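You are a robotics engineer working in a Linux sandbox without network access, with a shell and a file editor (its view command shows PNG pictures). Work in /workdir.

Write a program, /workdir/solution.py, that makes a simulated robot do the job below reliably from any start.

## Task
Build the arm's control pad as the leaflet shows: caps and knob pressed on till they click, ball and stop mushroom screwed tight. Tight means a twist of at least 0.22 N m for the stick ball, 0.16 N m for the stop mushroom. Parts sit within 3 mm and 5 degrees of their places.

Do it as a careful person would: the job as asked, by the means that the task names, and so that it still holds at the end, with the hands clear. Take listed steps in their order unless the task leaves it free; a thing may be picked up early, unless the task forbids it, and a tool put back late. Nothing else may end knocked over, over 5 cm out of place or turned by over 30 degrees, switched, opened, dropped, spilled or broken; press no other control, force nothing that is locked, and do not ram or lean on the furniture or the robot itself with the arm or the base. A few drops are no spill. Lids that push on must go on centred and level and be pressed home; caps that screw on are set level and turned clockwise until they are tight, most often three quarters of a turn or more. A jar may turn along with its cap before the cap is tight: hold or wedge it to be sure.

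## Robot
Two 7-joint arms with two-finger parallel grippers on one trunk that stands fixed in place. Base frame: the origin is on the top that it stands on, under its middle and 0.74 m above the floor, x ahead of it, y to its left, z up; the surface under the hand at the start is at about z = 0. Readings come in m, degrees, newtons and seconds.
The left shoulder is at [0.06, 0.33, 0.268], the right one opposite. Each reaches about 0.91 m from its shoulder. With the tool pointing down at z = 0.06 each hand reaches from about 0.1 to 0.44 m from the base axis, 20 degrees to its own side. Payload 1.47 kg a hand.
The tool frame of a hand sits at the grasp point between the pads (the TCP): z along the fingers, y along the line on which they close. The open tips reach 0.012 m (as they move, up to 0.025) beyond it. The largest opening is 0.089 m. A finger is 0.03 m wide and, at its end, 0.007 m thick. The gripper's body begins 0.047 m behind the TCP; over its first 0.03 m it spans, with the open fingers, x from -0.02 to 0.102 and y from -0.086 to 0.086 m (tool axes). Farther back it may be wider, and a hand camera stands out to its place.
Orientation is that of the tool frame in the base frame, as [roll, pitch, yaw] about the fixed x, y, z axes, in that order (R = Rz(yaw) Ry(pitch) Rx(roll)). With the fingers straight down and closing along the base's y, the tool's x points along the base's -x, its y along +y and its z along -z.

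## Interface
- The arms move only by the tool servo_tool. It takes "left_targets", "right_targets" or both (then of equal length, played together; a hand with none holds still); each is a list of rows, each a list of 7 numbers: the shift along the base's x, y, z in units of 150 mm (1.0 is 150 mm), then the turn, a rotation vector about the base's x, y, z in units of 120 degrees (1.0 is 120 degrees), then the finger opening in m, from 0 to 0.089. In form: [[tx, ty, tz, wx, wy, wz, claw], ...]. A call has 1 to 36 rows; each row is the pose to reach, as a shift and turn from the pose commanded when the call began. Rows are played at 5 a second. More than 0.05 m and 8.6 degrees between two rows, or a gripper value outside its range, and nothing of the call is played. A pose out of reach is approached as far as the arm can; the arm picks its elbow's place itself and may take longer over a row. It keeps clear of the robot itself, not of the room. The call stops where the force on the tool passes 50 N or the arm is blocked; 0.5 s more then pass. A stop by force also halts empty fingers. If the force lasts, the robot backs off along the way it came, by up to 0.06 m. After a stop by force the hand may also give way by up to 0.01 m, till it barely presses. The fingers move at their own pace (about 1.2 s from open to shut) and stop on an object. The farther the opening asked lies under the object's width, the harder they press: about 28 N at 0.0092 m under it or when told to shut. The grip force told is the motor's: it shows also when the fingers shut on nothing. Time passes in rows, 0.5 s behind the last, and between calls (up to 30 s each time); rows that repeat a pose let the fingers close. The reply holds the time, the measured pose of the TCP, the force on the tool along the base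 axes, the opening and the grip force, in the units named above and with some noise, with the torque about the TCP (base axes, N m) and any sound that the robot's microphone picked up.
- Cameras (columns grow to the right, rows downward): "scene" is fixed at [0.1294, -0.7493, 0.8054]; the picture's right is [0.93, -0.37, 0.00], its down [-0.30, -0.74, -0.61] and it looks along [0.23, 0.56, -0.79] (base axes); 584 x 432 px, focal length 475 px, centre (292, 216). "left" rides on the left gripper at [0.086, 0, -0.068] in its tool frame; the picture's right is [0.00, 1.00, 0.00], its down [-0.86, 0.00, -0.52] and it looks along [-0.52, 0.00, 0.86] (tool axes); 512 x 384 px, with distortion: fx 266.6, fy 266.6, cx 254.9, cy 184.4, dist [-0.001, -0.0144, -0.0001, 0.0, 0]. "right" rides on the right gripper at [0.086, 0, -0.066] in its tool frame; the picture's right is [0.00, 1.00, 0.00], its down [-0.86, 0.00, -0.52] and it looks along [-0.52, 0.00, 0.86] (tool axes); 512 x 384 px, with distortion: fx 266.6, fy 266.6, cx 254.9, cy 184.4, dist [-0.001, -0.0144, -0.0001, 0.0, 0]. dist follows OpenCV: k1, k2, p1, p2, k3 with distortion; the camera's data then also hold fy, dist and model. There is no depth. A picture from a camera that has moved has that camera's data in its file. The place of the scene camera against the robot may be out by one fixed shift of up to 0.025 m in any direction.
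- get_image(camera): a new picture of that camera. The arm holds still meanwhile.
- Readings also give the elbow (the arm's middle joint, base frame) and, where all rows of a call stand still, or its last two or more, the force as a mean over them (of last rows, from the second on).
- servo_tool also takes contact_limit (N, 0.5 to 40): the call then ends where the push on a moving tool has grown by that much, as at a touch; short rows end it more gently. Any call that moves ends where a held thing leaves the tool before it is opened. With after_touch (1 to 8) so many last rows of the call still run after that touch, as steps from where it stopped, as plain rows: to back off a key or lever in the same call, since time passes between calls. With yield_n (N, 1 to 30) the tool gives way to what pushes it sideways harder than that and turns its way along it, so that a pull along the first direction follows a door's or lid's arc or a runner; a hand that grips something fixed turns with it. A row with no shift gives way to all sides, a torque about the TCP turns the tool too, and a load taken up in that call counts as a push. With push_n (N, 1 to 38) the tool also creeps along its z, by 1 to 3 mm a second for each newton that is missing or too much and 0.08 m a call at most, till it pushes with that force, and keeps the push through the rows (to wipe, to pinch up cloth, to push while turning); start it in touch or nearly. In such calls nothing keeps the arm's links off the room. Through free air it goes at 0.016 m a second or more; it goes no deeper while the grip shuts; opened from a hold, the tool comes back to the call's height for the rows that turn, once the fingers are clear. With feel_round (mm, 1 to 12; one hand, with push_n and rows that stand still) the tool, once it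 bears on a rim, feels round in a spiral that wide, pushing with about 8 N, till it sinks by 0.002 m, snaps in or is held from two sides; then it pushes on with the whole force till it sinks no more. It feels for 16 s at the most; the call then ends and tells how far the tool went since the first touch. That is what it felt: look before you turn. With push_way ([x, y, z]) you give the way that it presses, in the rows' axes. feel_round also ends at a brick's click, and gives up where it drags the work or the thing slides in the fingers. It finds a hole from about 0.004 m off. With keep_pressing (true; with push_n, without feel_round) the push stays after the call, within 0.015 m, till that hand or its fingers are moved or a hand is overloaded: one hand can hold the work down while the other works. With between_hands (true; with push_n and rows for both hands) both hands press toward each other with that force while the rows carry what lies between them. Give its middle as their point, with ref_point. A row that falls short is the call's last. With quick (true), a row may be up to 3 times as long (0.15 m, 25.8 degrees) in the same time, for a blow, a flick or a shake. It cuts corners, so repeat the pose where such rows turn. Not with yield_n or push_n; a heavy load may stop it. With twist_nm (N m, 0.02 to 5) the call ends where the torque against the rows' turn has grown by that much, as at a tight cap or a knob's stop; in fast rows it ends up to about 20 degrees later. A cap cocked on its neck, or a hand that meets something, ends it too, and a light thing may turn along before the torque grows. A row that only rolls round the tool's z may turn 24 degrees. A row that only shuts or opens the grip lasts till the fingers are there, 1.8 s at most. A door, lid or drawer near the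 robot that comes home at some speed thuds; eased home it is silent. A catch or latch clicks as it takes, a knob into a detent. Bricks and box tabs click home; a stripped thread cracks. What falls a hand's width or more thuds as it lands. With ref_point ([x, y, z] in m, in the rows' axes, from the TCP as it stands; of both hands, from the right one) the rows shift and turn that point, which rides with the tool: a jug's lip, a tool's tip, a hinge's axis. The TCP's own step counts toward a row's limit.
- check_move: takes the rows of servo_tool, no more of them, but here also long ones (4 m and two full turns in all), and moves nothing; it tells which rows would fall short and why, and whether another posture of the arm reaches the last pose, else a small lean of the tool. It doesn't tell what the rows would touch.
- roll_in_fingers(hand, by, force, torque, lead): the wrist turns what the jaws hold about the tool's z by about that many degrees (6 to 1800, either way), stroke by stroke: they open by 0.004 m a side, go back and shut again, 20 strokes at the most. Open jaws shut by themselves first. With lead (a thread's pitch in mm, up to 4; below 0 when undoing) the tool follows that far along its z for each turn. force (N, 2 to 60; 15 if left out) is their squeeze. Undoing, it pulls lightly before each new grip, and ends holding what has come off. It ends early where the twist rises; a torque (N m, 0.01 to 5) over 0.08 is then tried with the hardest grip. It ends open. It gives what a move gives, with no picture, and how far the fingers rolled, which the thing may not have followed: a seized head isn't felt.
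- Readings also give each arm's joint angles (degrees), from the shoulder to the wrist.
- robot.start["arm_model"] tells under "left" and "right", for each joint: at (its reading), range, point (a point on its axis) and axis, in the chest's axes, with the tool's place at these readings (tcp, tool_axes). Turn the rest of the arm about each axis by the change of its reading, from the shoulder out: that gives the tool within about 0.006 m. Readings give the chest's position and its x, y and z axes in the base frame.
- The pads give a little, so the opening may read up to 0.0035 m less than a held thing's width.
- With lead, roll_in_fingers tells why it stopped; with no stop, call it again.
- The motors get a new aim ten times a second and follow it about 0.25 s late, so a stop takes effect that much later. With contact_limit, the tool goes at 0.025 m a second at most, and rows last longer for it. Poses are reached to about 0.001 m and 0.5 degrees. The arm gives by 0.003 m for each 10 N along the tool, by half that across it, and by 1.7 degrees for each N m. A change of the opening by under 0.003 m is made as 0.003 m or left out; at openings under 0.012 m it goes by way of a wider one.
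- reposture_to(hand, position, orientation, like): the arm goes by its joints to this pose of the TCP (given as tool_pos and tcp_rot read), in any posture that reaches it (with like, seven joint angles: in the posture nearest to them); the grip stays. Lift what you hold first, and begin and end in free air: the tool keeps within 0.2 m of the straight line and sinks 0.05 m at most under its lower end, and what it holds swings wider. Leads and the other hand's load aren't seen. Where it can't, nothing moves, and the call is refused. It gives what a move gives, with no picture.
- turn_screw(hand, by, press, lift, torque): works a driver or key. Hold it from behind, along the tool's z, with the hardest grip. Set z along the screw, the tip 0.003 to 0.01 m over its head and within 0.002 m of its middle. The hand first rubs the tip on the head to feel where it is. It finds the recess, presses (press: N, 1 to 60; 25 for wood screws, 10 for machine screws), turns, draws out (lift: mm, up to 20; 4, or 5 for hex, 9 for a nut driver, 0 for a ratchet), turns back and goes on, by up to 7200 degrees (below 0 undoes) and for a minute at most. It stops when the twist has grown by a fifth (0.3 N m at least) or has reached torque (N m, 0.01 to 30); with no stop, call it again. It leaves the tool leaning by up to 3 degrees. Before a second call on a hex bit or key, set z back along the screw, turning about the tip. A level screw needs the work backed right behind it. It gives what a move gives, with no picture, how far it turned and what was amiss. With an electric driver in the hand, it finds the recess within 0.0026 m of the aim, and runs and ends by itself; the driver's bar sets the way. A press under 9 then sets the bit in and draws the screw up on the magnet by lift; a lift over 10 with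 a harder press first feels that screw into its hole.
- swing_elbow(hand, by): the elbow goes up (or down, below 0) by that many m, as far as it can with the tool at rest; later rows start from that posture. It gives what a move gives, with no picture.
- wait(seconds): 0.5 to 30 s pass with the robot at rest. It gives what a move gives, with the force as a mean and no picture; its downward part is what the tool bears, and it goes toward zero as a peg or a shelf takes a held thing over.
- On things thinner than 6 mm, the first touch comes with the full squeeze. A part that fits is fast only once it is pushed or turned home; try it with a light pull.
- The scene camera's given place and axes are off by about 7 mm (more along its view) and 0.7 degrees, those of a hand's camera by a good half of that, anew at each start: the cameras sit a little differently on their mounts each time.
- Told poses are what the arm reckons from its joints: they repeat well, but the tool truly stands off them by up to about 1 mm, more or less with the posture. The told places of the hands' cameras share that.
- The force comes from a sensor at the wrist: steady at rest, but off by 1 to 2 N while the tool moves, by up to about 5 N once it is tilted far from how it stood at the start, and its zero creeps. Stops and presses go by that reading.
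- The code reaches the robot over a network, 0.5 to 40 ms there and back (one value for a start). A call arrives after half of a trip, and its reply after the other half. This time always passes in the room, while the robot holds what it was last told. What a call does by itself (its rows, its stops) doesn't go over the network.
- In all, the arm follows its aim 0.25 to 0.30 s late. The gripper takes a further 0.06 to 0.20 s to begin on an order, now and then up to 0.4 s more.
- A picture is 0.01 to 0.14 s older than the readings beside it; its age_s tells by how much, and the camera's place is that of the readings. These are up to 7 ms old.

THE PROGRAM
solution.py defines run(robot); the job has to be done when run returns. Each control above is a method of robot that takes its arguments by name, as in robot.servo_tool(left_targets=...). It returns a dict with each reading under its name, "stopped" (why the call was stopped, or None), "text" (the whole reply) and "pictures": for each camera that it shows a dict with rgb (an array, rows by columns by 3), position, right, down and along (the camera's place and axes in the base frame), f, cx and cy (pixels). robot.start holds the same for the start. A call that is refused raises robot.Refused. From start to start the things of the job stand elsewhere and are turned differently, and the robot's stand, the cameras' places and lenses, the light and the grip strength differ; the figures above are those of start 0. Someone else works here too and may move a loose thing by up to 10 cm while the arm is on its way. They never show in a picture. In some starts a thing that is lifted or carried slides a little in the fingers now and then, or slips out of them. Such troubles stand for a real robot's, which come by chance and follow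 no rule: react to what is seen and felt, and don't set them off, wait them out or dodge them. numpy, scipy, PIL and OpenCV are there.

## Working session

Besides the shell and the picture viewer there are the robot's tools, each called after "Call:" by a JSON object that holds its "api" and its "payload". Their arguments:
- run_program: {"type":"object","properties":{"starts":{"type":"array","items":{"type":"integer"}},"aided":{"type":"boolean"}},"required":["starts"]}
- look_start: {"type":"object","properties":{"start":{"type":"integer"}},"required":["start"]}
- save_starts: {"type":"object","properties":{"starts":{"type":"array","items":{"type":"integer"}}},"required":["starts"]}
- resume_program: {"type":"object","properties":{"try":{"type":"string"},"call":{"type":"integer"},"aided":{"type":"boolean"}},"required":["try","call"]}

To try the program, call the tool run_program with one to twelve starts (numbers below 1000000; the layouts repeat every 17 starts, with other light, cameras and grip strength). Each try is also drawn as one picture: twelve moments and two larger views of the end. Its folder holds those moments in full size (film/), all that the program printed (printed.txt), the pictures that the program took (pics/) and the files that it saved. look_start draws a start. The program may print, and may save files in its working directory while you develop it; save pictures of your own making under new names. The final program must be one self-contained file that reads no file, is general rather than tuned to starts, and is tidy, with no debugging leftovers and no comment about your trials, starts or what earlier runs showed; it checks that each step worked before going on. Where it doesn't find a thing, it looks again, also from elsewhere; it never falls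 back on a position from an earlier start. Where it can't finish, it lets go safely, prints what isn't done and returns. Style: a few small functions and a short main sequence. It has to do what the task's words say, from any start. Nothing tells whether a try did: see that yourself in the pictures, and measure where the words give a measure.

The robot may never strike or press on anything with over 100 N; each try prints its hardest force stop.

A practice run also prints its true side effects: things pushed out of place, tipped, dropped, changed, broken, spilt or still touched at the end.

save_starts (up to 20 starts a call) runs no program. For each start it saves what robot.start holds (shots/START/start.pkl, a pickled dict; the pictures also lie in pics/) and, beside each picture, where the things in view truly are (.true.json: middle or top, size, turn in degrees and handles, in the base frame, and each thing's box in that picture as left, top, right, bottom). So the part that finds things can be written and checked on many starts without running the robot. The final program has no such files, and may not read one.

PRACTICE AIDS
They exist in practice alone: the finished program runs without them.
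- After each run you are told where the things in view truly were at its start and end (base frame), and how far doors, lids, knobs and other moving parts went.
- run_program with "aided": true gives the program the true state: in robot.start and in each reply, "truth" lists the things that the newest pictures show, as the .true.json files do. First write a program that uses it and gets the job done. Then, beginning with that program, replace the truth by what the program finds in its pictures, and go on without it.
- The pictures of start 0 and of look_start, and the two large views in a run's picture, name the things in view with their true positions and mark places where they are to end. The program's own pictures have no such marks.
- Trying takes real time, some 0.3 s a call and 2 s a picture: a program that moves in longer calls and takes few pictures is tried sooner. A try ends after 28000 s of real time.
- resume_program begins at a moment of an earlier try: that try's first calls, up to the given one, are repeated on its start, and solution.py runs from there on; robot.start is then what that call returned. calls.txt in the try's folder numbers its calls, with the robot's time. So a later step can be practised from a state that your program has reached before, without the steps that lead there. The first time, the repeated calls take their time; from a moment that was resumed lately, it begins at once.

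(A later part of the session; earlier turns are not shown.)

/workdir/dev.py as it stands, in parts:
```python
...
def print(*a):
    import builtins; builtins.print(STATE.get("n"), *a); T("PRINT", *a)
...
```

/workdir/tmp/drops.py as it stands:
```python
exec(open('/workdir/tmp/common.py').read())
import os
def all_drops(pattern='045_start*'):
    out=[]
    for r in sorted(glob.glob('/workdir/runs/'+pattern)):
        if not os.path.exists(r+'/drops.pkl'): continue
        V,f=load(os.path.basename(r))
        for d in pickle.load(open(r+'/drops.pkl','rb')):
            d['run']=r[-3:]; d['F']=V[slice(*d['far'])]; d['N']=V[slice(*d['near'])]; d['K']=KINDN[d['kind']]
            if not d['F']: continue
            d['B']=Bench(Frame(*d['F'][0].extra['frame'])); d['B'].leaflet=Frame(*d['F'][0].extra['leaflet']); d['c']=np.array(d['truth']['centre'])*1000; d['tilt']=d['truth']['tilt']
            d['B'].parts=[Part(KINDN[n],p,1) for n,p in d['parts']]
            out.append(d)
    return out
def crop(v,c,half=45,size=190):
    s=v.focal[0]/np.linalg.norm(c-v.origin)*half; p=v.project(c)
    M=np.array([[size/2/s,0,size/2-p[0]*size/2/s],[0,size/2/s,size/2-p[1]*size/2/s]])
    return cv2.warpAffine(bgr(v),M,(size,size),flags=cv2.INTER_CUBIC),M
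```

```bash
cd /workdir; cat src/g_find.py src/h_pick.py
```

```text
# ---------------------------------------------------------------- finding the console

def viewing(arm, target, height, roll):
    """The pose at this height and roll in which the camera has the target before the fingers."""
    heading = bearing(target[:2] - arm.base) + roll
    point = np.r_[target[:2] + unit(heading) * (86 - 0.4 * (height + 68 - target[2])), height]
    return arm.pose_at(point, roll)


def find_console(robot, arms):
    """The arm nearer to the console, and the bench with the console's rough place."""
    for roll in (180, 110, 250):
        for guess in guess_consoles(View(robot.get_image(camera="scene")["pictures"]["scene"])):
            bench = Bench(guess)
            arm = next(arm for arm in arms if arm.base is bench.near_base())
            with suppress(Trouble):
                park(arm.other, bench)
                if travel(arm, bench, viewing(arm, guess.to_base([0, 0, TOP]), 260, roll)):
                    bench.frame = locate_console(arm.look(), guess, least=3)
                    if bench.frame:
                        return arm, bench
    raise Hopeless("the console is not in sight")


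def find_leaflet(views, frame, step=2.0):
    """The middle of the leaflet's foot: a straight edge behind the console at which the wood ends."""
    kernel = -np.sign(grid((212, 10), step)[..., 1])
    masks, found = [1 - own_fingers(view) for view in views], []
    for yaw in frame.yaw + np.arange(-12, 12.1, 1.0):
        points = Frame(*frame.to_base([0, 205, 0])[:2], yaw).to_base(grid((330, 70), step))
        total, count = np.zeros((2, *points.shape[:2]))
        for view, mask in zip(views, masks):
            pixels = view.project(points)
            seen = view.inside(pixels) * view.sample(pixels, mask)
            total, count = total + seen * warmth(view.sample(pixels)), count + seen
        warm = (total + 0.01 * total.sum() / count.sum()) / (count + 0.01)
        warm = np.clip(warm, *np.percentile(warm, [20, 75]))
        score, shift = summit(cv2.matchTemplate(np.float32(warm), np.float32(kernel), cv2.TM_CCORR))
        found.append((score, Frame(*Frame(*points.mean((0, 1))[:2], yaw).to_base([*shift * step, 0])[:2], yaw)))
    return max(found)[1]


def calibrate(arm, bench):
    """Looks at the console from all round to learn how the hand's camera really sits."""
    views = []
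    for roll, heights in zip((45, 135, 225, 315), cycle([(220, 130), (130, 220)])):
        for height in heights:
            if travel(arm, bench, viewing(arm, bench.frame.to_base([0, -15, TOP]), height, roll)):
                views.append(arm.look())
    bench.frame, arm.mount = fit_mount(views, bench.frame, arm.mount)
    bench.leaflet = find_leaflet([view.mounted(arm.mount) for view in views], bench.frame)
    bench.unseen = bench.spots(15)
    for view in views:
        see_parts(view, bench)


def survey(robot, arms):
    """The arm that works on the console, and the bench with all that it has seen."""
    for _ in range(4):
        arm, bench = find_console(robot, arms)
        with suppress(Trouble):
            calibrate(arm, bench)
            return arm, bench
    raise Hopeless("the console's place cannot be measured")


def search(main, bench, kind):
    """A part of this kind that was seen, looking where no picture has shown the table yet if there is none."""
    for arm in (main, main.other) * 2:
        tried = []
        while not (parts := [part for part in bench.parts if part.kind is kind]):
            spots = [spot for spot in bench.unseen if np.linalg.norm(spot[:2] - arm.base) < 700
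                     and all(np.linalg.norm(spot - done) > 80 for done in tried)]
            if not spots:
                break
            tried.append(spots[0])
            park(arm.other, bench)
            arm.grip(WIDE)
            goals = (viewing(arm, spots[0], 220, roll) for roll in (180, 100, 260))
            if any(travel(arm, bench, goal._replace(radius=np.clip(goal.radius, 195, 620))) for goal in goals):
                see_parts(arm.look(), bench)
        if parts:
            return parts[0]
        if arm is not main:
            bench.unseen = bench.spots(15)
    raise Hopeless(f"no {kind.name} is in sight")


# ---------------------------------------------------------------- taking a part

# A grip: the tool's roll and lean, how far off the fingers' middle the part is, and how much wider than it they open.
Grip = namedtuple("Grip", "roll lean shift spare")
# A part in the fingers: its foot in the tool's axes, and the opening that it leaves.
Held = namedtuple("Held", "kind grip foot gap")
SLANTS = ((0, 0), (10, 0), (0, 7), (15, 0), (10, 7), (20, 0), (15, 7), (25, 0), (25, -3), (20, 7), (25, 7),
          (30, 0), (30, -5))


def grip_pose(arm, kind, place, grip, rise=0.0):
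    """The pose in which the fingers have a standing part between them, or so much higher along the fingers."""
    heading = unit(bearing(place - arm.base) + grip.roll)
    cos, sin = unit(grip.lean)
    back = tip_reach(kind.width) + rise / cos
    point = np.r_[place - heading * (back * sin + grip.shift), max(kind.tips, 2 + 15 * abs(sin)) + back * cos]
    aside = (bearing(place - arm.base) - bearing(point[:2] - arm.base) + 180) % 360 - 180
    return arm.pose_at(point, grip.roll + aside, grip.lean)


def hover_pose(arm, kind, place, grip):
    return grip_pose(arm, kind, place, grip, TRAVEL - grip_pose(arm, kind, place, grip).height)


def grip_room(arm, bench, kind, place, grip):
    """How far the hand stays from all other things while it takes a part in this way."""
    path = [grip_pose(arm, kind, place, grip, rise).cartesian(arm.base) for rise in (0, 15, 40)]
    points = np.vstack([swept(path, kind.width + spare) for spare in (0, grip.spare)])
    return min(bench.clearance(points, place), distance(points, ROBOT_PILLARS), spacing(points, MAST))


def grips(arm, bench, part):
    """Ways to take a part, the best first. Close to the arm's base or to something tall the fingers have to lean."""
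    def in_reach(grip):
        wrist, _ = grip_pose(arm, part.kind, part.place, grip).cartesian(arm.base, back=240)
        return nearest < np.linalg.norm(wrist[:2] - arm.base) < 700 and not bench.was_blocked(part, grip)

    for nearest, (lean, shift) in product((207, 165), SLANTS):
        if (15 + shift) * unit(lean)[1] > part.kind.height - 6.2:
            continue
        options = {Grip(roll, lean * way, shift * way, spare)
                   for roll, way, spare in product(range(30, 331, 10), (1, -1), (22, 16, 10))}
        rooms = {grip: grip_room(arm, bench, part.kind, part.place, grip) for grip in options if in_reach(grip)}
        merits = {grip: min(free, 20) + 0.6 * grip.spare - 0.03 * abs(grip.roll - 180)
                  for grip, free in rooms.items() if free > 1.5}
        given = []
        for grip in sorted(merits, key=merits.get, reverse=True):
            if len(given) < 3 and all(abs(grip.roll - roll) > 45 for roll in given):
                given.append(grip.roll)
                yield grip


def hover(arm, bench, part):
    """Goes over a part with open fingers. Gives the grip that it is ready for, or None if the arm has none."""
    for grip in grips(arm, bench, part):
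        park(arm.other, bench)
        if travel(arm, bench, *(make(arm, part.kind, part.place, grip) for make in (hover_pose, grip_pose))):
            arm.grip(part.kind.width + grip.spare)
            return grip
    return None


def seen_again(arm, bench, part, grip):
    """The part as the camera shows it now, provided that the grip still suits it."""
    bench.forget(part)
    there = [seen for seen in see_parts(arm.look(), bench, part) if np.linalg.norm(seen.place - part.place) < 10]
    if not there or there[0].kind is not part.kind:
        bench.doubt(part.place)
        raise Trouble(f"the {part.kind.name} is not where it was seen")
    if grip_room(arm, bench, part.kind, there[0].place, grip) < 1:
        raise Trouble(f"something is in the way beside the {part.kind.name}")
    return there[0]


def take(arm, bench, part, grip):
    """Grips the part from the hovering pose, notes how it sits in the fingers, and lifts it."""
    kind = part.kind
    for rise, care in ((36, {}), (0, {"step": 4, "contact_limit": 5})):
        part = seen_again(arm, bench, part, grip)
        point, axes = grip_pose(arm, kind, part.place, grip, rise).cartesian(arm.base)
        if not arm.move(point, axes, **care) or np.linalg.norm(arm.at - point) > 3:
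            bench.blocked.append((part.place, grip))
            raise Trouble(f"the fingers did not get down beside the {kind.name}")
    arm.grip(kind.width - 15)
    bench.forget(part)
    if abs(arm.gap - kind.width) > 3.5:
        arm.grip(kind.width + grip.spare)
        bench.doubt(part.place)
        raise Trouble(f"the fingers did not shut on the {kind.name}")
    arm.held = Held(kind, grip, (np.r_[part.place, 0] - arm.at) @ arm.axes * [1, 0, 1], arm.gap)
    lift(arm)


def lift(arm):
    """Draws the hand back along its fingers, up to the height at which it travels."""
    if arm.aim[2] < TRAVEL - 5 and not arm.shift(arm.aim_axes[:, 2] * (TRAVEL - arm.aim[2]) / arm.aim_axes[2, 2]):
        raise Trouble(f"the {arm.side} hand was stopped on its way up ({arm.stopped})")


def let_go(arm, spare):
    kind, arm.held = arm.held.kind, None
    arm.grip(kind.width + spare)


def free_spots(arm, bench):
    """Spots with room all round that this arm and the console's arm both reach with ease, the best first."""
    def cost(spot):
        way = np.linalg.norm(spot[:2] - arm.at[:2]) + np.linalg.norm(spot[:2] - bench.frame[:2])
        unknown = any(np.linalg.norm(spot - other) < 70 for other in bench.unseen)
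        return way - 8 * min(bench.clearance(spot), 90) + 400 * unknown

    spots = [spot for spot in bench.spots(55) if spot[0] > 160 and bench.frame.from_base(spot)[1] > -240
             and min(np.linalg.norm(spot[:2] - base) for base in BASES.values()) > 240
             and max(np.linalg.norm(spot[:2] - base) for base in (arm.base, bench.near_base())) < 620]
    return [spot[:2] for spot in sorted(spots, key=cost)]


def set_down(arm, bench):
    """Stands the held part on a free spot."""
    kind, grip = arm.held[:2]
    for spot, roll in product(free_spots(arm, bench)[:30:2], (grip.roll, 180, 90, 270)):
        poses = [grip_pose(arm, kind, spot, grip._replace(roll=roll), rise) for rise in (TRAVEL - 25, 36, 0)]
        if grip_room(arm, bench, kind, spot, grip._replace(roll=roll)) > 12 and travel(arm, bench, *poses):
            arm.move(*poses[1].cartesian(arm.base))
            if arm.shift((6 - foot_of(arm)[2]) * UP, step=4, contact_limit=5):
                arm.shift(-12 * UP, step=1.0, contact_limit=2.5)
                bench.parts.append(Part(kind, foot_of(arm)[:2], 0.5))
                let_go(arm, 16)
                return lift(arm)
            lift(arm)
    raise Trouble(f"there is no free spot for the {kind.name}")


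def take_any(main, bench, parts):
    """Takes the first of the parts for which one of the arms has a grip. Gives that arm."""
    for part, arm in product(parts, (main, main.other)):
        if grip := hover(arm, bench, part):
            take(arm, bench, part, grip)
            return arm
    bench.forget(parts[0])
    bench.doubt(parts[0].place)
    raise Trouble(f"the {parts[0].kind.name} is out of reach")


def fetch(main, bench, kind):
    """Takes a part of this kind with the fingers straight down. If need be, the part
    is first brought to a better spot, or its neighbours are."""
    for _ in range(4):
        part = search(main, bench, kind)
        crowd = [other for other in bench.parts if 12 < np.linalg.norm(other.place - part.place) < 80]
        arm = take_any(main, bench, [part, *crowd])
        if arm is main and arm.held.kind is kind and arm.held.grip.lean == arm.held.grip.shift == 0:
            return
        set_down(arm, bench)
    raise Trouble(f"the {kind.name} cannot be taken from straight above")
```

```bash
cd /workdir; cat src/i_place.py src/z_main.py; cat dev.py
```

```text
# ---------------------------------------------------------------- fitting a part

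def post_point(bench, post, height):
    return bench.frame.to_base([*POSTS[post], height])


def foot_of(arm):
    return arm.at + arm.axes @ arm.held.foot


def go_over(arm, bench, post):
    """Takes the hand over a post, with the camera toward the labels, and finds the console anew."""
    for _ in range(3):
        point = post_point(bench, post, TRAVEL)
        heading = bench.frame.yaw + (0 if POSTS[post][0] >= 0 else 180)
        rolls = [(heading + turn - bearing(point[:2] - arm.base)) % 360 for turn in (0, 180)]
        goals = [arm.pose_at(point, roll) for roll in rolls if 20 < roll < 340]
        if not any(travel(arm, bench, goal, goal._replace(height=62)) for goal in goals):
            break
        view = arm.look()
        bench.frame = locate_console(view, bench.frame) or bench.frame
        if np.linalg.norm(post_point(bench, post, TRAVEL) - point) < 10:
            return view
    raise Trouble(f"the hand does not get over the {post} post")


def check_hold(arm, view):
    """Measures where the part sits in the fingers, and makes sure that it has not slid."""
    kind, _, foot, gap = arm.held
    due = view.tool + view.tool_axes @ foot
    foot, share = fit_part(view, kind, due, own_fingers(view), 8, (5, 5, 0.01))
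    least, most = (0.2, 3.0) if kind is SLEEVE else (0.55, 1.6)
    if abs(arm.gap - gap) > 1.5 or share < least or np.linalg.norm(foot - due) > most:
        raise Trouble(f"the {kind.name} has moved in the fingers")
    if kind is not SLEEVE:
        arm.held = arm.held._replace(foot=(foot - view.tool) @ view.tool_axes)


def slip_on(arm, bench, post):
    """Lowers the part onto its post till it rests there, with a few newtons and giving way to sideways pushes."""
    kind = arm.held.kind
    for rise in (9, 4, 1.2):
        arm.shift(post_point(bench, post, kind.rim + rise) - foot_of(arm))
    rest = arm.force
    for _ in range(16 + int(kind.rim - kind.seat) // 2):
        height, push = foot_of(arm)[2], arm.force - rest
        if height < kind.seat + 1:
            return
        if kind.seat + 4 < height < kind.rim - 3 and push[2] < 1:
            arm.shift((kind.seat + 2 - height) * UP, step=1.0, contact_limit=4)
        else:
            arm.shift([*0.2 * push[:2], np.clip((push[2] - 5) / 2.4, -1.5, 0.5)])
    raise Trouble(f"the {kind.name} does not go onto the {post} post")


def clicks(arm, force):
    """Pushes down with this force and eases off. Tells whether a click has been heard."""
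    arm.hold(8, push_n=force)
    arm.shift(force / 2.4 * UP)
    arm.sync()
    return arm.clicked


def press(arm, kind):
    """Pushes the part home till it clicks: in the grip, and if that is too little, with the shut fingertips."""
    clicks(arm, 12)
    let_go(arm, 10)
    if not arm.clicked:
        arm.move(np.r_[arm.aim[:2], kind.seat + kind.height + tip_reach(0) + 4])
        arm.grip(0)
        arm.shift(-10 * UP, step=1.0, contact_limit=3)
    return arm.clicked or any(clicks(arm, force) for force in (20, 25, 30))


def screw(arm):
    """Turns the part down its thread and tightens it. Tells whether it went in and bears the twist asked for."""
    kind, (pitch, tight) = arm.held.kind, THREADS[arm.held.kind]
    arm.held, arm.opening, height = None, kind.width + 12, arm.at[2]
    for _ in range(4):
        arm.note(arm.robot.roll_in_fingers(hand=arm.side, by=1800, force=15, torque=0.12, lead=pitch))
        arm.sync()
        if arm.at[2] > height + 2 or arm.gap < kind.width:
            break
        if "twist" in (arm.stopped or "") and twist(arm, kind, 1.45 * tight) > 1.1 * tight:
            return arm.rolled > 540
    return False


def twist(arm, kind, enough):
    """Turns on in small steps with the hardest grip. Gives the twist that the wrist felt at least twice."""
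    arm.move(*arm.pose()._replace(roll=190, lean=0).cartesian(arm.base))
    rest, felt = arm.torque[2], [0, 0]
    arm.grip(kind.width - 15)
    while len(felt) < 20 and sorted(felt)[-2] < enough:
        arm.move(arm.aim, turn_z(-4) @ arm.aim_axes, twist_nm=5)
        felt.append(arm.torque[2] - rest)
    arm.grip(kind.width + 12)
    return sorted(felt)[-2]


def fasten(arm):
    """Leaves the part fast on its post and lifts the hand. Tells whether the part clicked or got tight as it should."""
    kind, fast = arm.held.kind, True
    if kind in THREADS:
        fast = screw(arm)
    elif kind is KNOB or kind in CAPS.values():
        fast = press(arm, kind)
    else:
        let_go(arm, 10)
    lift(arm)
    return fast


def sits_on(arm, bench, kind, post):
    """Looks whether the part is on its post. The sleeve shows only as a bright rim before the dark disc."""
    view, due = go_over(arm, bench, post), post_point(bench, post, kind.home)
    if kind is SLEEVE:
        rim, disc = (np.percentile(view.sample(view.project(due + ring)[None]).mean(-1), 25)
                     for ring in (circle(7, 20.5), circle(16, -10)))
        return rim > 2.5 * disc
    foot, share = fit_part(view, kind, due, own_fingers(view), 6, (5, 5, 0.01))
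    return share > 0.52 and np.linalg.norm(foot - due) < 3.5


def grip_on_post(arm, bench, kind, post):
    """Takes hold again of a part that sits on its post."""
    reach = kind.tips + tip_reach(kind.width)
    arm.grip(kind.width + 10)
    if not arm.move(post_point(bench, post, kind.seat + reach), step=4, contact_limit=5):
        raise Trouble(f"the fingers did not get down beside the {kind.name}")
    arm.grip(kind.width - 15)
    arm.held = Held(kind, Grip(arm.pose().roll, 0, 0, 10), reach * UP, arm.gap)


# ---------------------------------------------------------------- the job

def recover(arm, bench):
    """Lifts the hand clear and stands what it still holds on the table."""
    arm.sync()
    if arm.held and arm.gap < arm.held.gap - 5:
        arm.held = None
        bench.doubt(arm.at[:2])
    lift(arm)
    if arm.held:
        set_down(arm, bench)


def do_step(arm, bench, kind, post):
    """Brings a part onto its post and makes it fast. A part that has stayed on the post is made fast there."""
    at_post = False
    for _ in range(10):
        try:
            for each in (arm, arm.other):
                recover(each, bench)
            if at_post := at_post and sits_on(arm, bench, kind, post):
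                grip_on_post(arm, bench, kind, post)
            else:
                fetch(arm, bench, kind)
                at_post, arm.clicked, arm.rolled = True, False, 0
                check_hold(arm, go_over(arm, bench, post))
                slip_on(arm, bench, post)
            if fasten(arm) and sits_on(arm, bench, kind, post):
                return
            raise Trouble(f"the {kind.name} is not home yet")
        except (Trouble, arm.robot.Refused) as trouble:
            print(f"Trying again: {trouble}.")
    raise Hopeless(f"the {kind.name} does not get home on the {post} post")


def stand_clear(arm, bench):
    """Lets go of what the hand still holds, without dropping it, and takes the hand out of the way."""
    with suppress(Trouble, arm.robot.Refused):
        recover(arm, bench)
    with suppress(Trouble, arm.robot.Refused):
        if arm.held:
            arm.shift(-arm.aim[2] * UP, step=4, contact_limit=4)
            let_go(arm, 16)
        if arm.aim[2] < 200:
            arm.shift((200 - arm.aim[2]) * UP)
        park(arm, bench)


def run(robot):
    arms, bench, steps = [Arm(robot, side) for side in BASES], None, list(STEPS)
    arms[0].other, arms[1].other = arms[::-1]
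    try:
        arm, bench = survey(robot, arms)
        while steps:
            do_step(arm, bench, *steps[0])
            del steps[0]
        print("The control pad is built.")
    except (Hopeless, robot.Refused) as reason:
        print(f"Stopped: {reason}. Not done:", ", ".join(f"{kind.name} on {post}" for kind, post in steps))
    for arm in arms if bench else ():
        stand_clear(arm, bench)


# ======== dev wrapper
import pickle as _pk, traceback as _tb, time as _time
np.set_printoptions(suppress=True, precision=2, linewidth=170)
_run, _look, _note, LOG, STATE, TRACE = run, Arm.look, Arm.note, [], {}, []
TIMES = {}
def _stack(skip=2):
    return "/".join([f.name for f in _tb.extract_stack()[:-skip] if f.name not in ("run", "<module>", "g", "play", "move", "<genexpr>", "do_step", "_lk", "_fp", "_ds", "main", "_run_code", "_run_module_as_main", "mount_part", "slip_on", "hold", "shift", "travel", "route", "swing", "_ds")][-3:])
def T(*a): TRACE.append(" ".join(str(x) for x in a))
def print(*a):
    import builtins; builtins.print(STATE.get("n"), *a); T("PRINT", *a)
class _Spy:
    def __init__(s, robot): s.r = robot; s.n = 0
    def __getattr__(s, k):
        f = getattr(s.r, k)
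        if k in ("start", "Refused"): return f
        def g(**kw):
            t0 = _time.time()
            try: r = f(**kw)
            except s.r.Refused as e: print("refused", k, str(e)[:60], np.round(kw.get("like", 0)), np.round(kw.get("position", 0), 3), "from", np.round(STATE["last"][kw.get("hand", "left") + "_joint angles"])); s.n += 1; raise
            TIMES[k] = TIMES.get(k, 0) + np.array([1, _time.time() - t0]); s.n += 1; STATE["last"] = r; STATE["n"] = s.n
            if r.get("time_s", 0) > STATE.get("limit", 1750): raise RuntimeError("dev time guard")
            if k == "check_move":
                if "every row is in reach" not in r["text"]: T(s.n, "?", _stack(1), r["text"].split("(", 1)[-1][:50])
            elif k != "get_image":
                side = kw.get("hand") or ("left" if "left_targets" in kw else "right"); a = STATE.get(side); b = STATE.get("bench")
                R = Rotation.from_euler("xyz", r[side + "_tcp_rot"], degrees=True).as_matrix(); p = np.array(r[side + "_tool_pos"]) * 1000
                if a and a.held: p = p + R @ a.held.foot
                if b and b.frame: p = b.frame.from_base(p)
                heard = [x for x in r["text"].split("\n") if "heard" in x or "leant" in x or "left the" in x]
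                T(s.n, f"{r['time_s']:.0f}", side[0], _stack(1), "F" if a and a.held else "T", p.round(1), "f", (np.array(r[side + "_wrist_force"]) @ R * [1, 1, -1]).round(1), "tz", round(r[side + "_ft_torque"][2], 2),
                  "g", round(r[side + "_finger_gap"] * 1000, 1), "tilt", round(np.degrees(np.arccos(min(1, -R[2, 2]))), 1), *[f"{x[:7]}={y}" for x, y in kw.items() if "targets" not in x and x not in ("hand", "position", "orientation", "like")], (r["stopped"] or "").replace(side + " hand", "").replace("the force on the tool changed", "touch").replace("stopped in ", "")[:70], *heard,
                  " | ".join(x for x in r["text"].split("\n") if not x.startswith(("left_", "right_", "time_s", "chest", "truth", "heard", "stopped")))[:300])
                if k == "reposture_to":
                    dj = np.array(r[side + "_joint angles"]) - kw["like"]; T("      J", np.round(r[side + "_joint angles"]), "off", (np.array(r[side + "_tool_pos"]) - kw["position"]) * 1000)
                    if abs(dj).max() > 25 and not r["stopped"]: print("posture differs", np.round(kw["like"]), dj.round())
                if any(w in r["text"] for w in ("leant", "thud", "crack", "left the tool")): print(">", heard[:1], "at", p.round())
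            return r
        return g
def _lk(self):
    v = _look(self); r = STATE["last"]
    p = dict(r["pictures"][self.side]); p["rgb"] = cv2.imencode(".png", p["rgb"])[1]
    LOG.append(dict(picture=p, tool=v.tool, tool_axes=v.tool_axes, gap=v.gap, truth=r.get("truth"), side=self.side, call=STATE["n"], tag=_stack(),
                    extra=dict(frame=tuple(STATE["bench"].frame or ()), step=STATE.get("step"), leaflet=tuple(STATE["bench"].leaflet), held=self.held and (self.held.kind.name, self.held.foot))))
    T(STATE["n"], "LOOK", len(LOG) - 1, LOG[-1]["tag"])
    return v
Arm.look = _lk
_binit, _ainit, _fit, _step = Bench.__init__, Arm.__init__, fit_part, do_step
def _bi(self, *a):
    _binit(self, *a)
    if "find_console" in _stack(1): STATE["bench"] = self
def _ai(self, *a): _ainit(self, *a); STATE[self.side] = self
def _fp(view, kind, foot, *a):
    out = _fit(view, kind, foot, *a)
    if "judge" not in _stack(1): T("   FIT", _stack(1), kind.name, "shift(tool)", ((out[0] - foot) @ view.tool_axes).round(2), "in tool", ((out[0] - view.tool) @ view.tool_axes).round(2), "share", round(out[1], 2))
    return out
def _ds(arm, bench, kind, post):
    STATE["step"] = (kind.name, post); T("==== STEP", kind.name, post, np.array(bench.frame)); return _step(arm, bench, kind, post)
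Bench.__init__, Arm.__init__, fit_part, do_step = _bi, _ai, _fp, _ds
def run(robot):
    t0 = _time.time()
    for side in BASES:
        if side not in robot.start.setdefault("pictures", {}): robot.start["pictures"][side] = robot.get_image(camera=side)["pictures"][side]
    try: _run(_Spy(robot))
    except Exception: print(_tb.format_exc()[-300:])
    _pk.dump(dict(views=LOG, frame=tuple(STATE["bench"].frame or ()), mounts={s: STATE[s].mount for s in BASES if s in STATE}), open("log.pkl", "wb"))
    open("trace.txt", "w").write("\n".join(TRACE) + "\n")
    print({k: v.round().tolist() for k, v in TIMES.items()}, "cpu", round(_time.process_time()), "pictures", len(LOG), "real", round(_time.time() - t0), "sim", round(STATE["last"].get("time_s", 0)))
def _watch(name):
    f = globals()[name]
    def g(*a):
        r = f(*a)
        T("   RESULT", name, r)
        if not r: print("!!", name, "failed", STATE.get("step"))
        return r
    globals()[name] = g
for _n in ("fasten", "sits_on"): _watch(_n)
```

```bash
cd /workdir; cat tmp/p2.py; cat tmp/t44.py; cat tmp/case.py; cat tmp/dev_collect.py
```

```text
GREY = (135, 148, 144)
COLOURS.append(GREY)
_looks = looks
def looks(colour): return _looks(WOOD if colour == GREY else colour)
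BARE = {"SPEED": [(6, 51)], "STOP": [(11.5, 48), (4, 60)], "MOVE": [(5, 80)]}
def solids(bench):
    out = [(BLACK if radius > 10 else None, (*post_point(bench, post, 0)[:2], radius, height)) for post in POSTS for radius, height in BARE.get(post, [(12, 42), (4, 52)])]
    out += [(kind.colour, (*post_point(bench, post, 0)[:2], kind.radius, kind.home + kind.height)) for kind, post in bench.fitted]
    return out + [(part.kind.colour, (*part.place, part.kind.radius, part.kind.height)) for part in bench.parts]
def pillar(x, y, radius, height):
    return np.vstack([circle(radius, z) for z in np.linspace(0 if height < TOP or radius > 25 else TOP, height, 5)]) + [x, y, 0]
def hidden_room(view, bench):
    leaflet = bench.leaflet.to_base([(u, 0.73 * z, z) for u in range(-210, 211, 20) for z in range(0, 271, 15)])
    mast = np.vstack([circle(radius, z) + [x, y, 0] for x, y, z, radius in MAST[:-1]])
    beyond = 1 - cover(view, bench.frame.to_base(grid((560, 360), 20.0).reshape(-1, 3)))
    return np.max([beyond, own_fingers(view), cover(view, leaflet, mast, *(pillar(*p) for p in ROBOT_PILLARS))], axis=0)

P = dict(edge=1.0, bias=0.25, tau=6.0, dark=1.0, dbias=0.12, other=-0.2, floatp=0.03, blur=0.7)
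def evidence(view, bench, kind):
    table = hidden_table(view, bench) < 0.5
    colours = sort_colours(view, table) if table.mean() > 0.01 else np.zeros(table.shape)
    same = cover(view, *(pillar(*shape) for colour, shape in solids(bench) if colour in alike(kind)))
    signs = np.select([having(colours, alike(kind)), having(colours, [WOOD, GREY])], [1, -1], P["other"]) * (kind is not SLEEVE)
    shown = (1 - same) * (1 - hidden_room(view, bench))
    return np.float32(np.dstack([signs * shown, shown]))
def directions(step):
    return [(tilt, way) for tilt in range(0, 181, step) for way in np.linspace(0, 360, int(360 / step * unit(tilt)[1]) + 1, endpoint=False)]
@lru_cache(None)
def rims(kind, tilt, way):
    turn = Rotation.from_euler("ZY", [way, tilt], degrees=True)
    hole = kind.bore[0][0] if kind.bore else 3.5
    corners = [(kind.profile[0][0], 0), *kind.profile, (hole, 0), (hole * bool(kind.bore), kind.height)]
    return np.array([turn.apply(circle(radius, height - kind.height / 2)[::8]) for radius, height in corners])
def grain(image, tau):
    image = cv2.GaussianBlur(np.float32(image), (0, 0), 0.8).reshape(*image.shape[:2], -1)
    dy, dx = np.gradient(image, axis=(0, 1))
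    turned = ((dx + 1j * dy) ** 2).sum(-1)
    turned /= abs(turned) + tau ** 2
    return turned.real, turned.imag, abs(turned)
def sketch(circles, basis, far, half, step):
    local = circles @ basis
    flat = np.int32(16 * (local[..., :2] / (1 + local[..., 2:] / far) / step + half))
    under = local[0, :, 2].mean() < 0
    image, hole = np.zeros((2, 2 * half + 1, 2 * half + 1), np.uint8)
    cv2.fillConvexPoly(image, cv2.convexHull(flat.reshape(-1, 2)), 100, cv2.LINE_AA, 4)
    body = image / 100
    cv2.fillConvexPoly(image, flat[0 if under else -3], 130, cv2.LINE_AA, 4)
    if np.ptp(flat[-2 if under else -1], axis=0).any(): cv2.fillConvexPoly(hole, flat[-2 if under else -1], 100, cv2.LINE_AA, 4)
    return np.float32(np.dstack([body - hole / 100, *grain(image * (1 - hole / 100), 10), hole / 100]))
def match(sights, bench, kind, seed, lies, reach, step):
    middles = seed + np.array(list(product(*(np.arange(-each, each + 0.01, 1.6 * step) for each in reach)))) if 0 else seed + np.stack(np.meshgrid(*(np.arange(-each, each + 0.01, 1.5 * step) for each in reach)), -1).reshape(-1, 3)
    floor = TOP * (abs(bench.frame.from_base(middles)[:, :2]) < HALF).all(1)
    half, slack = int((np.hypot(kind.radius, kind.height / 2) + 2) / step), int(np.linalg.norm(reach) / step)
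    pieces = []
    for view, signs in sights:
        far = np.linalg.norm(seed - view.origin)
        basis = Rotation.align_vectors([seed - view.origin], [UP])[0].as_matrix()
        pixels = view.project(seed + grid([(half + slack) * step] * 2, step) @ basis.T)
        colour, shown = view.sample(pixels, signs).transpose(2, 0, 1)
        if shown.mean() < 0.05: continue
        rgb = view.sample(pixels); grey = rgb.mean(-1)
        dark = np.clip(1 - (grey + 5) / (cv2.medianBlur(np.uint8(grey), int(16 / step) | 1) + 5.0), -0.1, 0.5) - P["dbias"]
        c, s, _ = grain(1.6 * rgb - grey[..., None], P["tau"] * step * (np.median(view.rgb[::8, ::8]) / 110))
        we = P["edge"] * step / (14 * kind.radius)
        layers = [colour * step ** 2 / (np.pi * kind.radius ** 2), we * c * shown, we * s * shown, -P["bias"] * we * shown, P["dark"] * dark * shown * step ** 2 / 38 * (not kind.bore)]
        local = (middles - seed) @ basis
        pieces.append((np.float32(np.dstack(layers)), basis, far, np.float32(local[:, :2] / (1 + local[:, 2:] / far) / step + slack)))
    found = [(0, seed, (0, 0))]
    for lie in lies if len(pieces) > 1 else ():
        circles, score = rims(kind, *lie), 0
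        for layers, basis, far, at in pieces:
            t = sketch(circles, basis, far, half, step)
            fits = cv2.matchTemplate(layers[..., :4].copy(), t[..., :4].copy(), cv2.TM_CCORR) + cv2.matchTemplate(layers[..., 4].copy(), t[..., 4].copy(), cv2.TM_CCORR)
            score = score + cv2.remap(fits, at[None], None, cv2.INTER_LINEAR)[0]
        score = score / len(sights) - np.interp(middles[:, 2] + circles[..., 2].min() - floor, [-6, -0.5, 0.5, 3], [0.5, 0, 0, P["floatp"]])
        found.append((score.max(), middles[score.argmax()], lie))
    return max(found, key=lambda each: each[0])
def close_fit(S, B, K, seed):
    sc, m, lie = match(S, B, K, seed, directions(30), (10, 10, 10), 1.2)
    return match(S, B, K, m, directions(15), (4, 4, 5), 0.7)
exec(open('/workdir/tmp/case.py').read()); exec(open('/workdir/tmp/p2.py').read())
from multiprocessing import Pool
cv2.setNumThreads(1)
for a in sys.argv[2:]: k,x=a.split('='); P[k]=float(x)
def one(i):
    d,B,K=case(i); t=time.time()
    if len(d['N'])<2 or d['c'][2]<0: return ''
    sc,m,(tl,_)=close_fit([(v,evidence(v,B,K)) for v in d['N']],B,K,d['c']+[4,-3,4]); e=np.linalg.norm(m-d['c'])
    bad=abs(abs(90-tl)-abs(90-d['tilt'])) if K in (RING,COLLAR,SLEEVE) else abs(tl-d['tilt'])
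    return f"{i} {d['kind'][:6]} t{d['tilt']}>{tl:.0f} s{sc:.2f} e{e:.1f}"+(' BAD' if e>3.5 or bad>16 else '')
if __name__=='__main__':
    idx=eval(sys.argv[1]); t=time.time()
    with Pool(2) as p: R=p.map(one,idx,1)
    print('; '.join(R)); print(sum('BAD' in r for r in R),'bad',round(time.time()-t))
exec(open('/workdir/tmp/drops.py').read())
def case(i):
    d=pickle.load(open(f'/workdir/tmp/set/{i}.pkl','rb')); B=Bench(Frame(*d['frame'])); B.leaflet=Frame(*d['leaflet']); B.fitted=[(KINDN[k],p) for k,p in d['fitted']]
    B.parts=[Part(KINDN[k] if h is None else KINDN[k]._replace(profile=((KINDN[k].radius+2,0),(1,h))),p,1) for k,p,h in d['parts']]
    for key in 'FN':
        vs=[]
        for e in d[key]:
            v=View.__new__(View); v.__dict__.update(e); v.rgb=v.rgb.astype(np.float32); vs.append(v)
        d[key]=vs
    return d,B,KINDN[d['kind']]
TRUE_NAME = {"ring": "button ring", "knob": "speed knob", "collar": "stop collar", "mushroom": "stop mushroom", "dust disc": "dust disc", "sleeve": "stick sleeve", "ball": "stick ball"}
def drop_it(arm, bench, kind, post, rng, origin):
    mode = rng.random(); target = post_point(bench, post, TRAVEL)
    if mode < 0.6:
        way = np.r_[origin[:2] - target[:2], 0]; d = np.linalg.norm(way); way /= d
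        for far in (min(d, rng.uniform(120, 330)), 120, 80):
            S = target + far * way
            if np.linalg.norm(S[:2] - arm.base) > 210 and travel(arm, bench, arm.pose_at(S, 180)): break
        else: go_over(arm, bench, post)
        step = rng.uniform(30, 85); path = arm.line(target, step=step); path += path[-1:] * 2
        rows = arm.rows(path); key = list(rows)[0]; k = rng.integers(0, max(1, len(path) - 3))
        for r in rows[key][k:]: r[6] = (kind.width + 12) / 1000
        arm.held = None; arm.note(arm.robot.servo_tool(**rows, quick=True)); arm.sync(); arm.opening = kind.width + 12
        return f"way v={step*5:.0f}", path[min(k + 1, len(path) - 1)][0]
    check_hold(arm, go_over(arm, bench, post))
    if mode > 0.78: arm.shift((post_point(bench, post, kind.rim + rng.uniform(9, 40)) - foot_of(arm)))
    arm.shift(np.r_[rng.normal(0, 1.5, 2), 0])
    let_go(arm, 12); lift(arm)
    return "hover" if mode <= 0.78 else "descent", target
def _run(robot):
    STATE["limit"] = 3000
    arms = [Arm(robot, side) for side in BASES]; arms[0].other, arms[1].other = arms[::-1]
    arm, bench = survey(robot, arms)
    rng = np.random.default_rng(int(robot.start["pictures"]["scene"]["rgb"].astype(np.int64).sum()))
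    k = rng.choice([0, 3, 5, 7, 10, 11, 12]); drops = []; known = []
    for i, (kind, post) in enumerate(STEPS):
        if i < k: do_step(arm, bench, kind, post); continue
        if kind is RING and rng.random() < 0.4 or kind in CAPS.values() and post != "HOME" and rng.random() < 0.3: continue
        try:
            for each in arms: recover(each, bench)
            STATE["step"] = (kind.name, post); fetch(arm, bench, kind); origin = arm.at
            known = [t["centre"] for e in LOG for t in e["truth"] or []]
            how, spot = drop_it(arm, bench, kind, post, rng, origin); arm.grip(WIDE); first = len(LOG)
            for roll in (45, 135, 225, 315):
                g = viewing(arm, np.r_[spot[:2], 20], 220, roll)
                if travel(arm, bench, g._replace(radius=np.clip(g.radius, 195, 620))): arm.look()
            name = TRUE_NAME.get(kind.name, "button cap")
            new = [t for e in LOG[first:] for t in e["truth"] if t["name"] == name and min(np.linalg.norm(np.subtract(t["centre"], c)) for c in known) > 0.0015]
            if not new: print(kind.name, how, "not seen"); continue
            t = min(new, key=lambda t: np.linalg.norm(np.array(t["centre"][:2]) * 1000 - spot[:2])); c = np.array(t["centre"]) * 1000; second = len(LOG)
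            for roll in (315, 225, 135, 45):
                g = viewing(arm, c, max(135, c[2] + 90), roll)
                if travel(arm, bench, g._replace(radius=np.clip(g.radius, 195, 620))): arm.look()
            drops.append(dict(kind=kind.name, post=post, done=k, spot=spot, truth=t, far=(first, second), near=(second, len(LOG)), how=how, parts=[(p.kind.name, p.place) for p in bench.parts]))
            print(kind.name, how, "at", bench.frame.from_base(c).round(), "tilt", t["tilt"], "ran", round(np.linalg.norm(c[:2] - spot[:2])))
            _pk.dump(drops, open("drops.pkl", "wb"))
        except (Trouble, Hopeless, arm.robot.Refused) as e: print("trouble", kind.name, str(e)[:50])
```

```bash
cd /workdir; cat tmp/drops.py; cat tmp/mkset.py; : > devopt.py; cat tmp/sub.py; cat tr.sh; ls tmp/set | wc -l; python3 -c "
import numpy, cv2, scipy; print(numpy.__version__, cv2.__version__, scipy.__version__)"
```

```text
exec(open('/workdir/tmp/common.py').read())
import os
def all_drops(pattern='045_start*'):
    out=[]
    for r in sorted(glob.glob('/workdir/runs/'+pattern)):
        if not os.path.exists(r+'/drops.pkl'): continue
        V,f=load(os.path.basename(r))
        for d in pickle.load(open(r+'/drops.pkl','rb')):
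            d['run']=r[-3:]; d['F']=V[slice(*d['far'])]; d['N']=V[slice(*d['near'])]; d['K']=KINDN[d['kind']]
            if not d['F']: continue
            d['B']=Bench(Frame(*d['F'][0].extra['frame'])); d['B'].leaflet=Frame(*d['F'][0].extra['leaflet']); d['c']=np.array(d['truth']['centre'])*1000; d['tilt']=d['truth']['tilt']
            d['B'].parts=[Part(KINDN[n],p,1) for n,p in d['parts']]
            out.append(d)
    return out
def crop(v,c,half=45,size=190):
    s=v.focal[0]/np.linalg.norm(c-v.origin)*half; p=v.project(c)
    M=np.array([[size/2/s,0,size/2-p[0]*size/2/s],[0,size/2/s,size/2-p[1]*size/2/s]])
    return cv2.warpAffine(bgr(v),M,(size,size),flags=cv2.INTER_CUBIC),M
exec(open('/workdir/tmp/drops.py').read())
D=all_drops(sys.argv[1]); os.makedirs('tmp/set',exist_ok=True); n0=int(sys.argv[2])
for i,d in enumerate(D):
    B=d['B']; fitted=[(k.name,p) for k,p in STEPS[:d['done']]]; parts=[(p.kind.name,p.place,None) for p in B.parts if np.linalg.norm(p.place-d['c'][:2])>15]
    for e in D[:i]:
        if e['run']==d['run']:
            if e['c'][2]<30: parts=[p for p in parts if np.linalg.norm(p[1]-e['c'][:2])>15]+[(e['kind'],e['c'][:2],None)]
            elif np.linalg.norm(B.frame.from_base(e['c'])[:2]-POSTS[e['post']])<6: fitted.append((e['kind'],e['post']))
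            else: parts.append((e['kind'],e['c'][:2],e['c'][2]+14))
    def pk(v): return {k:(x.astype(np.uint8) if k=='rgb' else x) for k,x in v.__dict__.items() if k not in('truth','extra')}
    pickle.dump(dict(kind=d['kind'],post=d['post'],c=d['c'],tilt=d['tilt'],spot=d['spot'],frame=tuple(B.frame),leaflet=tuple(B.leaflet),fitted=fitted,parts=parts,F=list(map(pk,d['F'])),N=list(map(pk,d['N']))),open(f'tmp/set/{n0+i}.pkl','wb'))
def sub(f,*pairs):
    f='/workdir/'+f; s=open(f).read()
    for a,b in pairs:
        if isinstance(a,tuple): i=s.index(a[0]); j=s.index(a[1],i) if a[1] else len(s); s=s[:i]+b+s[j:]
        else: assert a in s,(f,a); s=s.replace(a,b)
    open(f,'w').write(s)
#!/bin/bash
grep -E "${2:-STEP|PRINT|FIT|press|screw|tighten|ease}" /workdir/runs/$1/trace.txt | sed 's/contact=/c/; s/tilt /t/; s/[a-z]* joints allow.*]//' | cut -c1-${3:-150}
82
2.3.5 4.12.0 1.16.1
```

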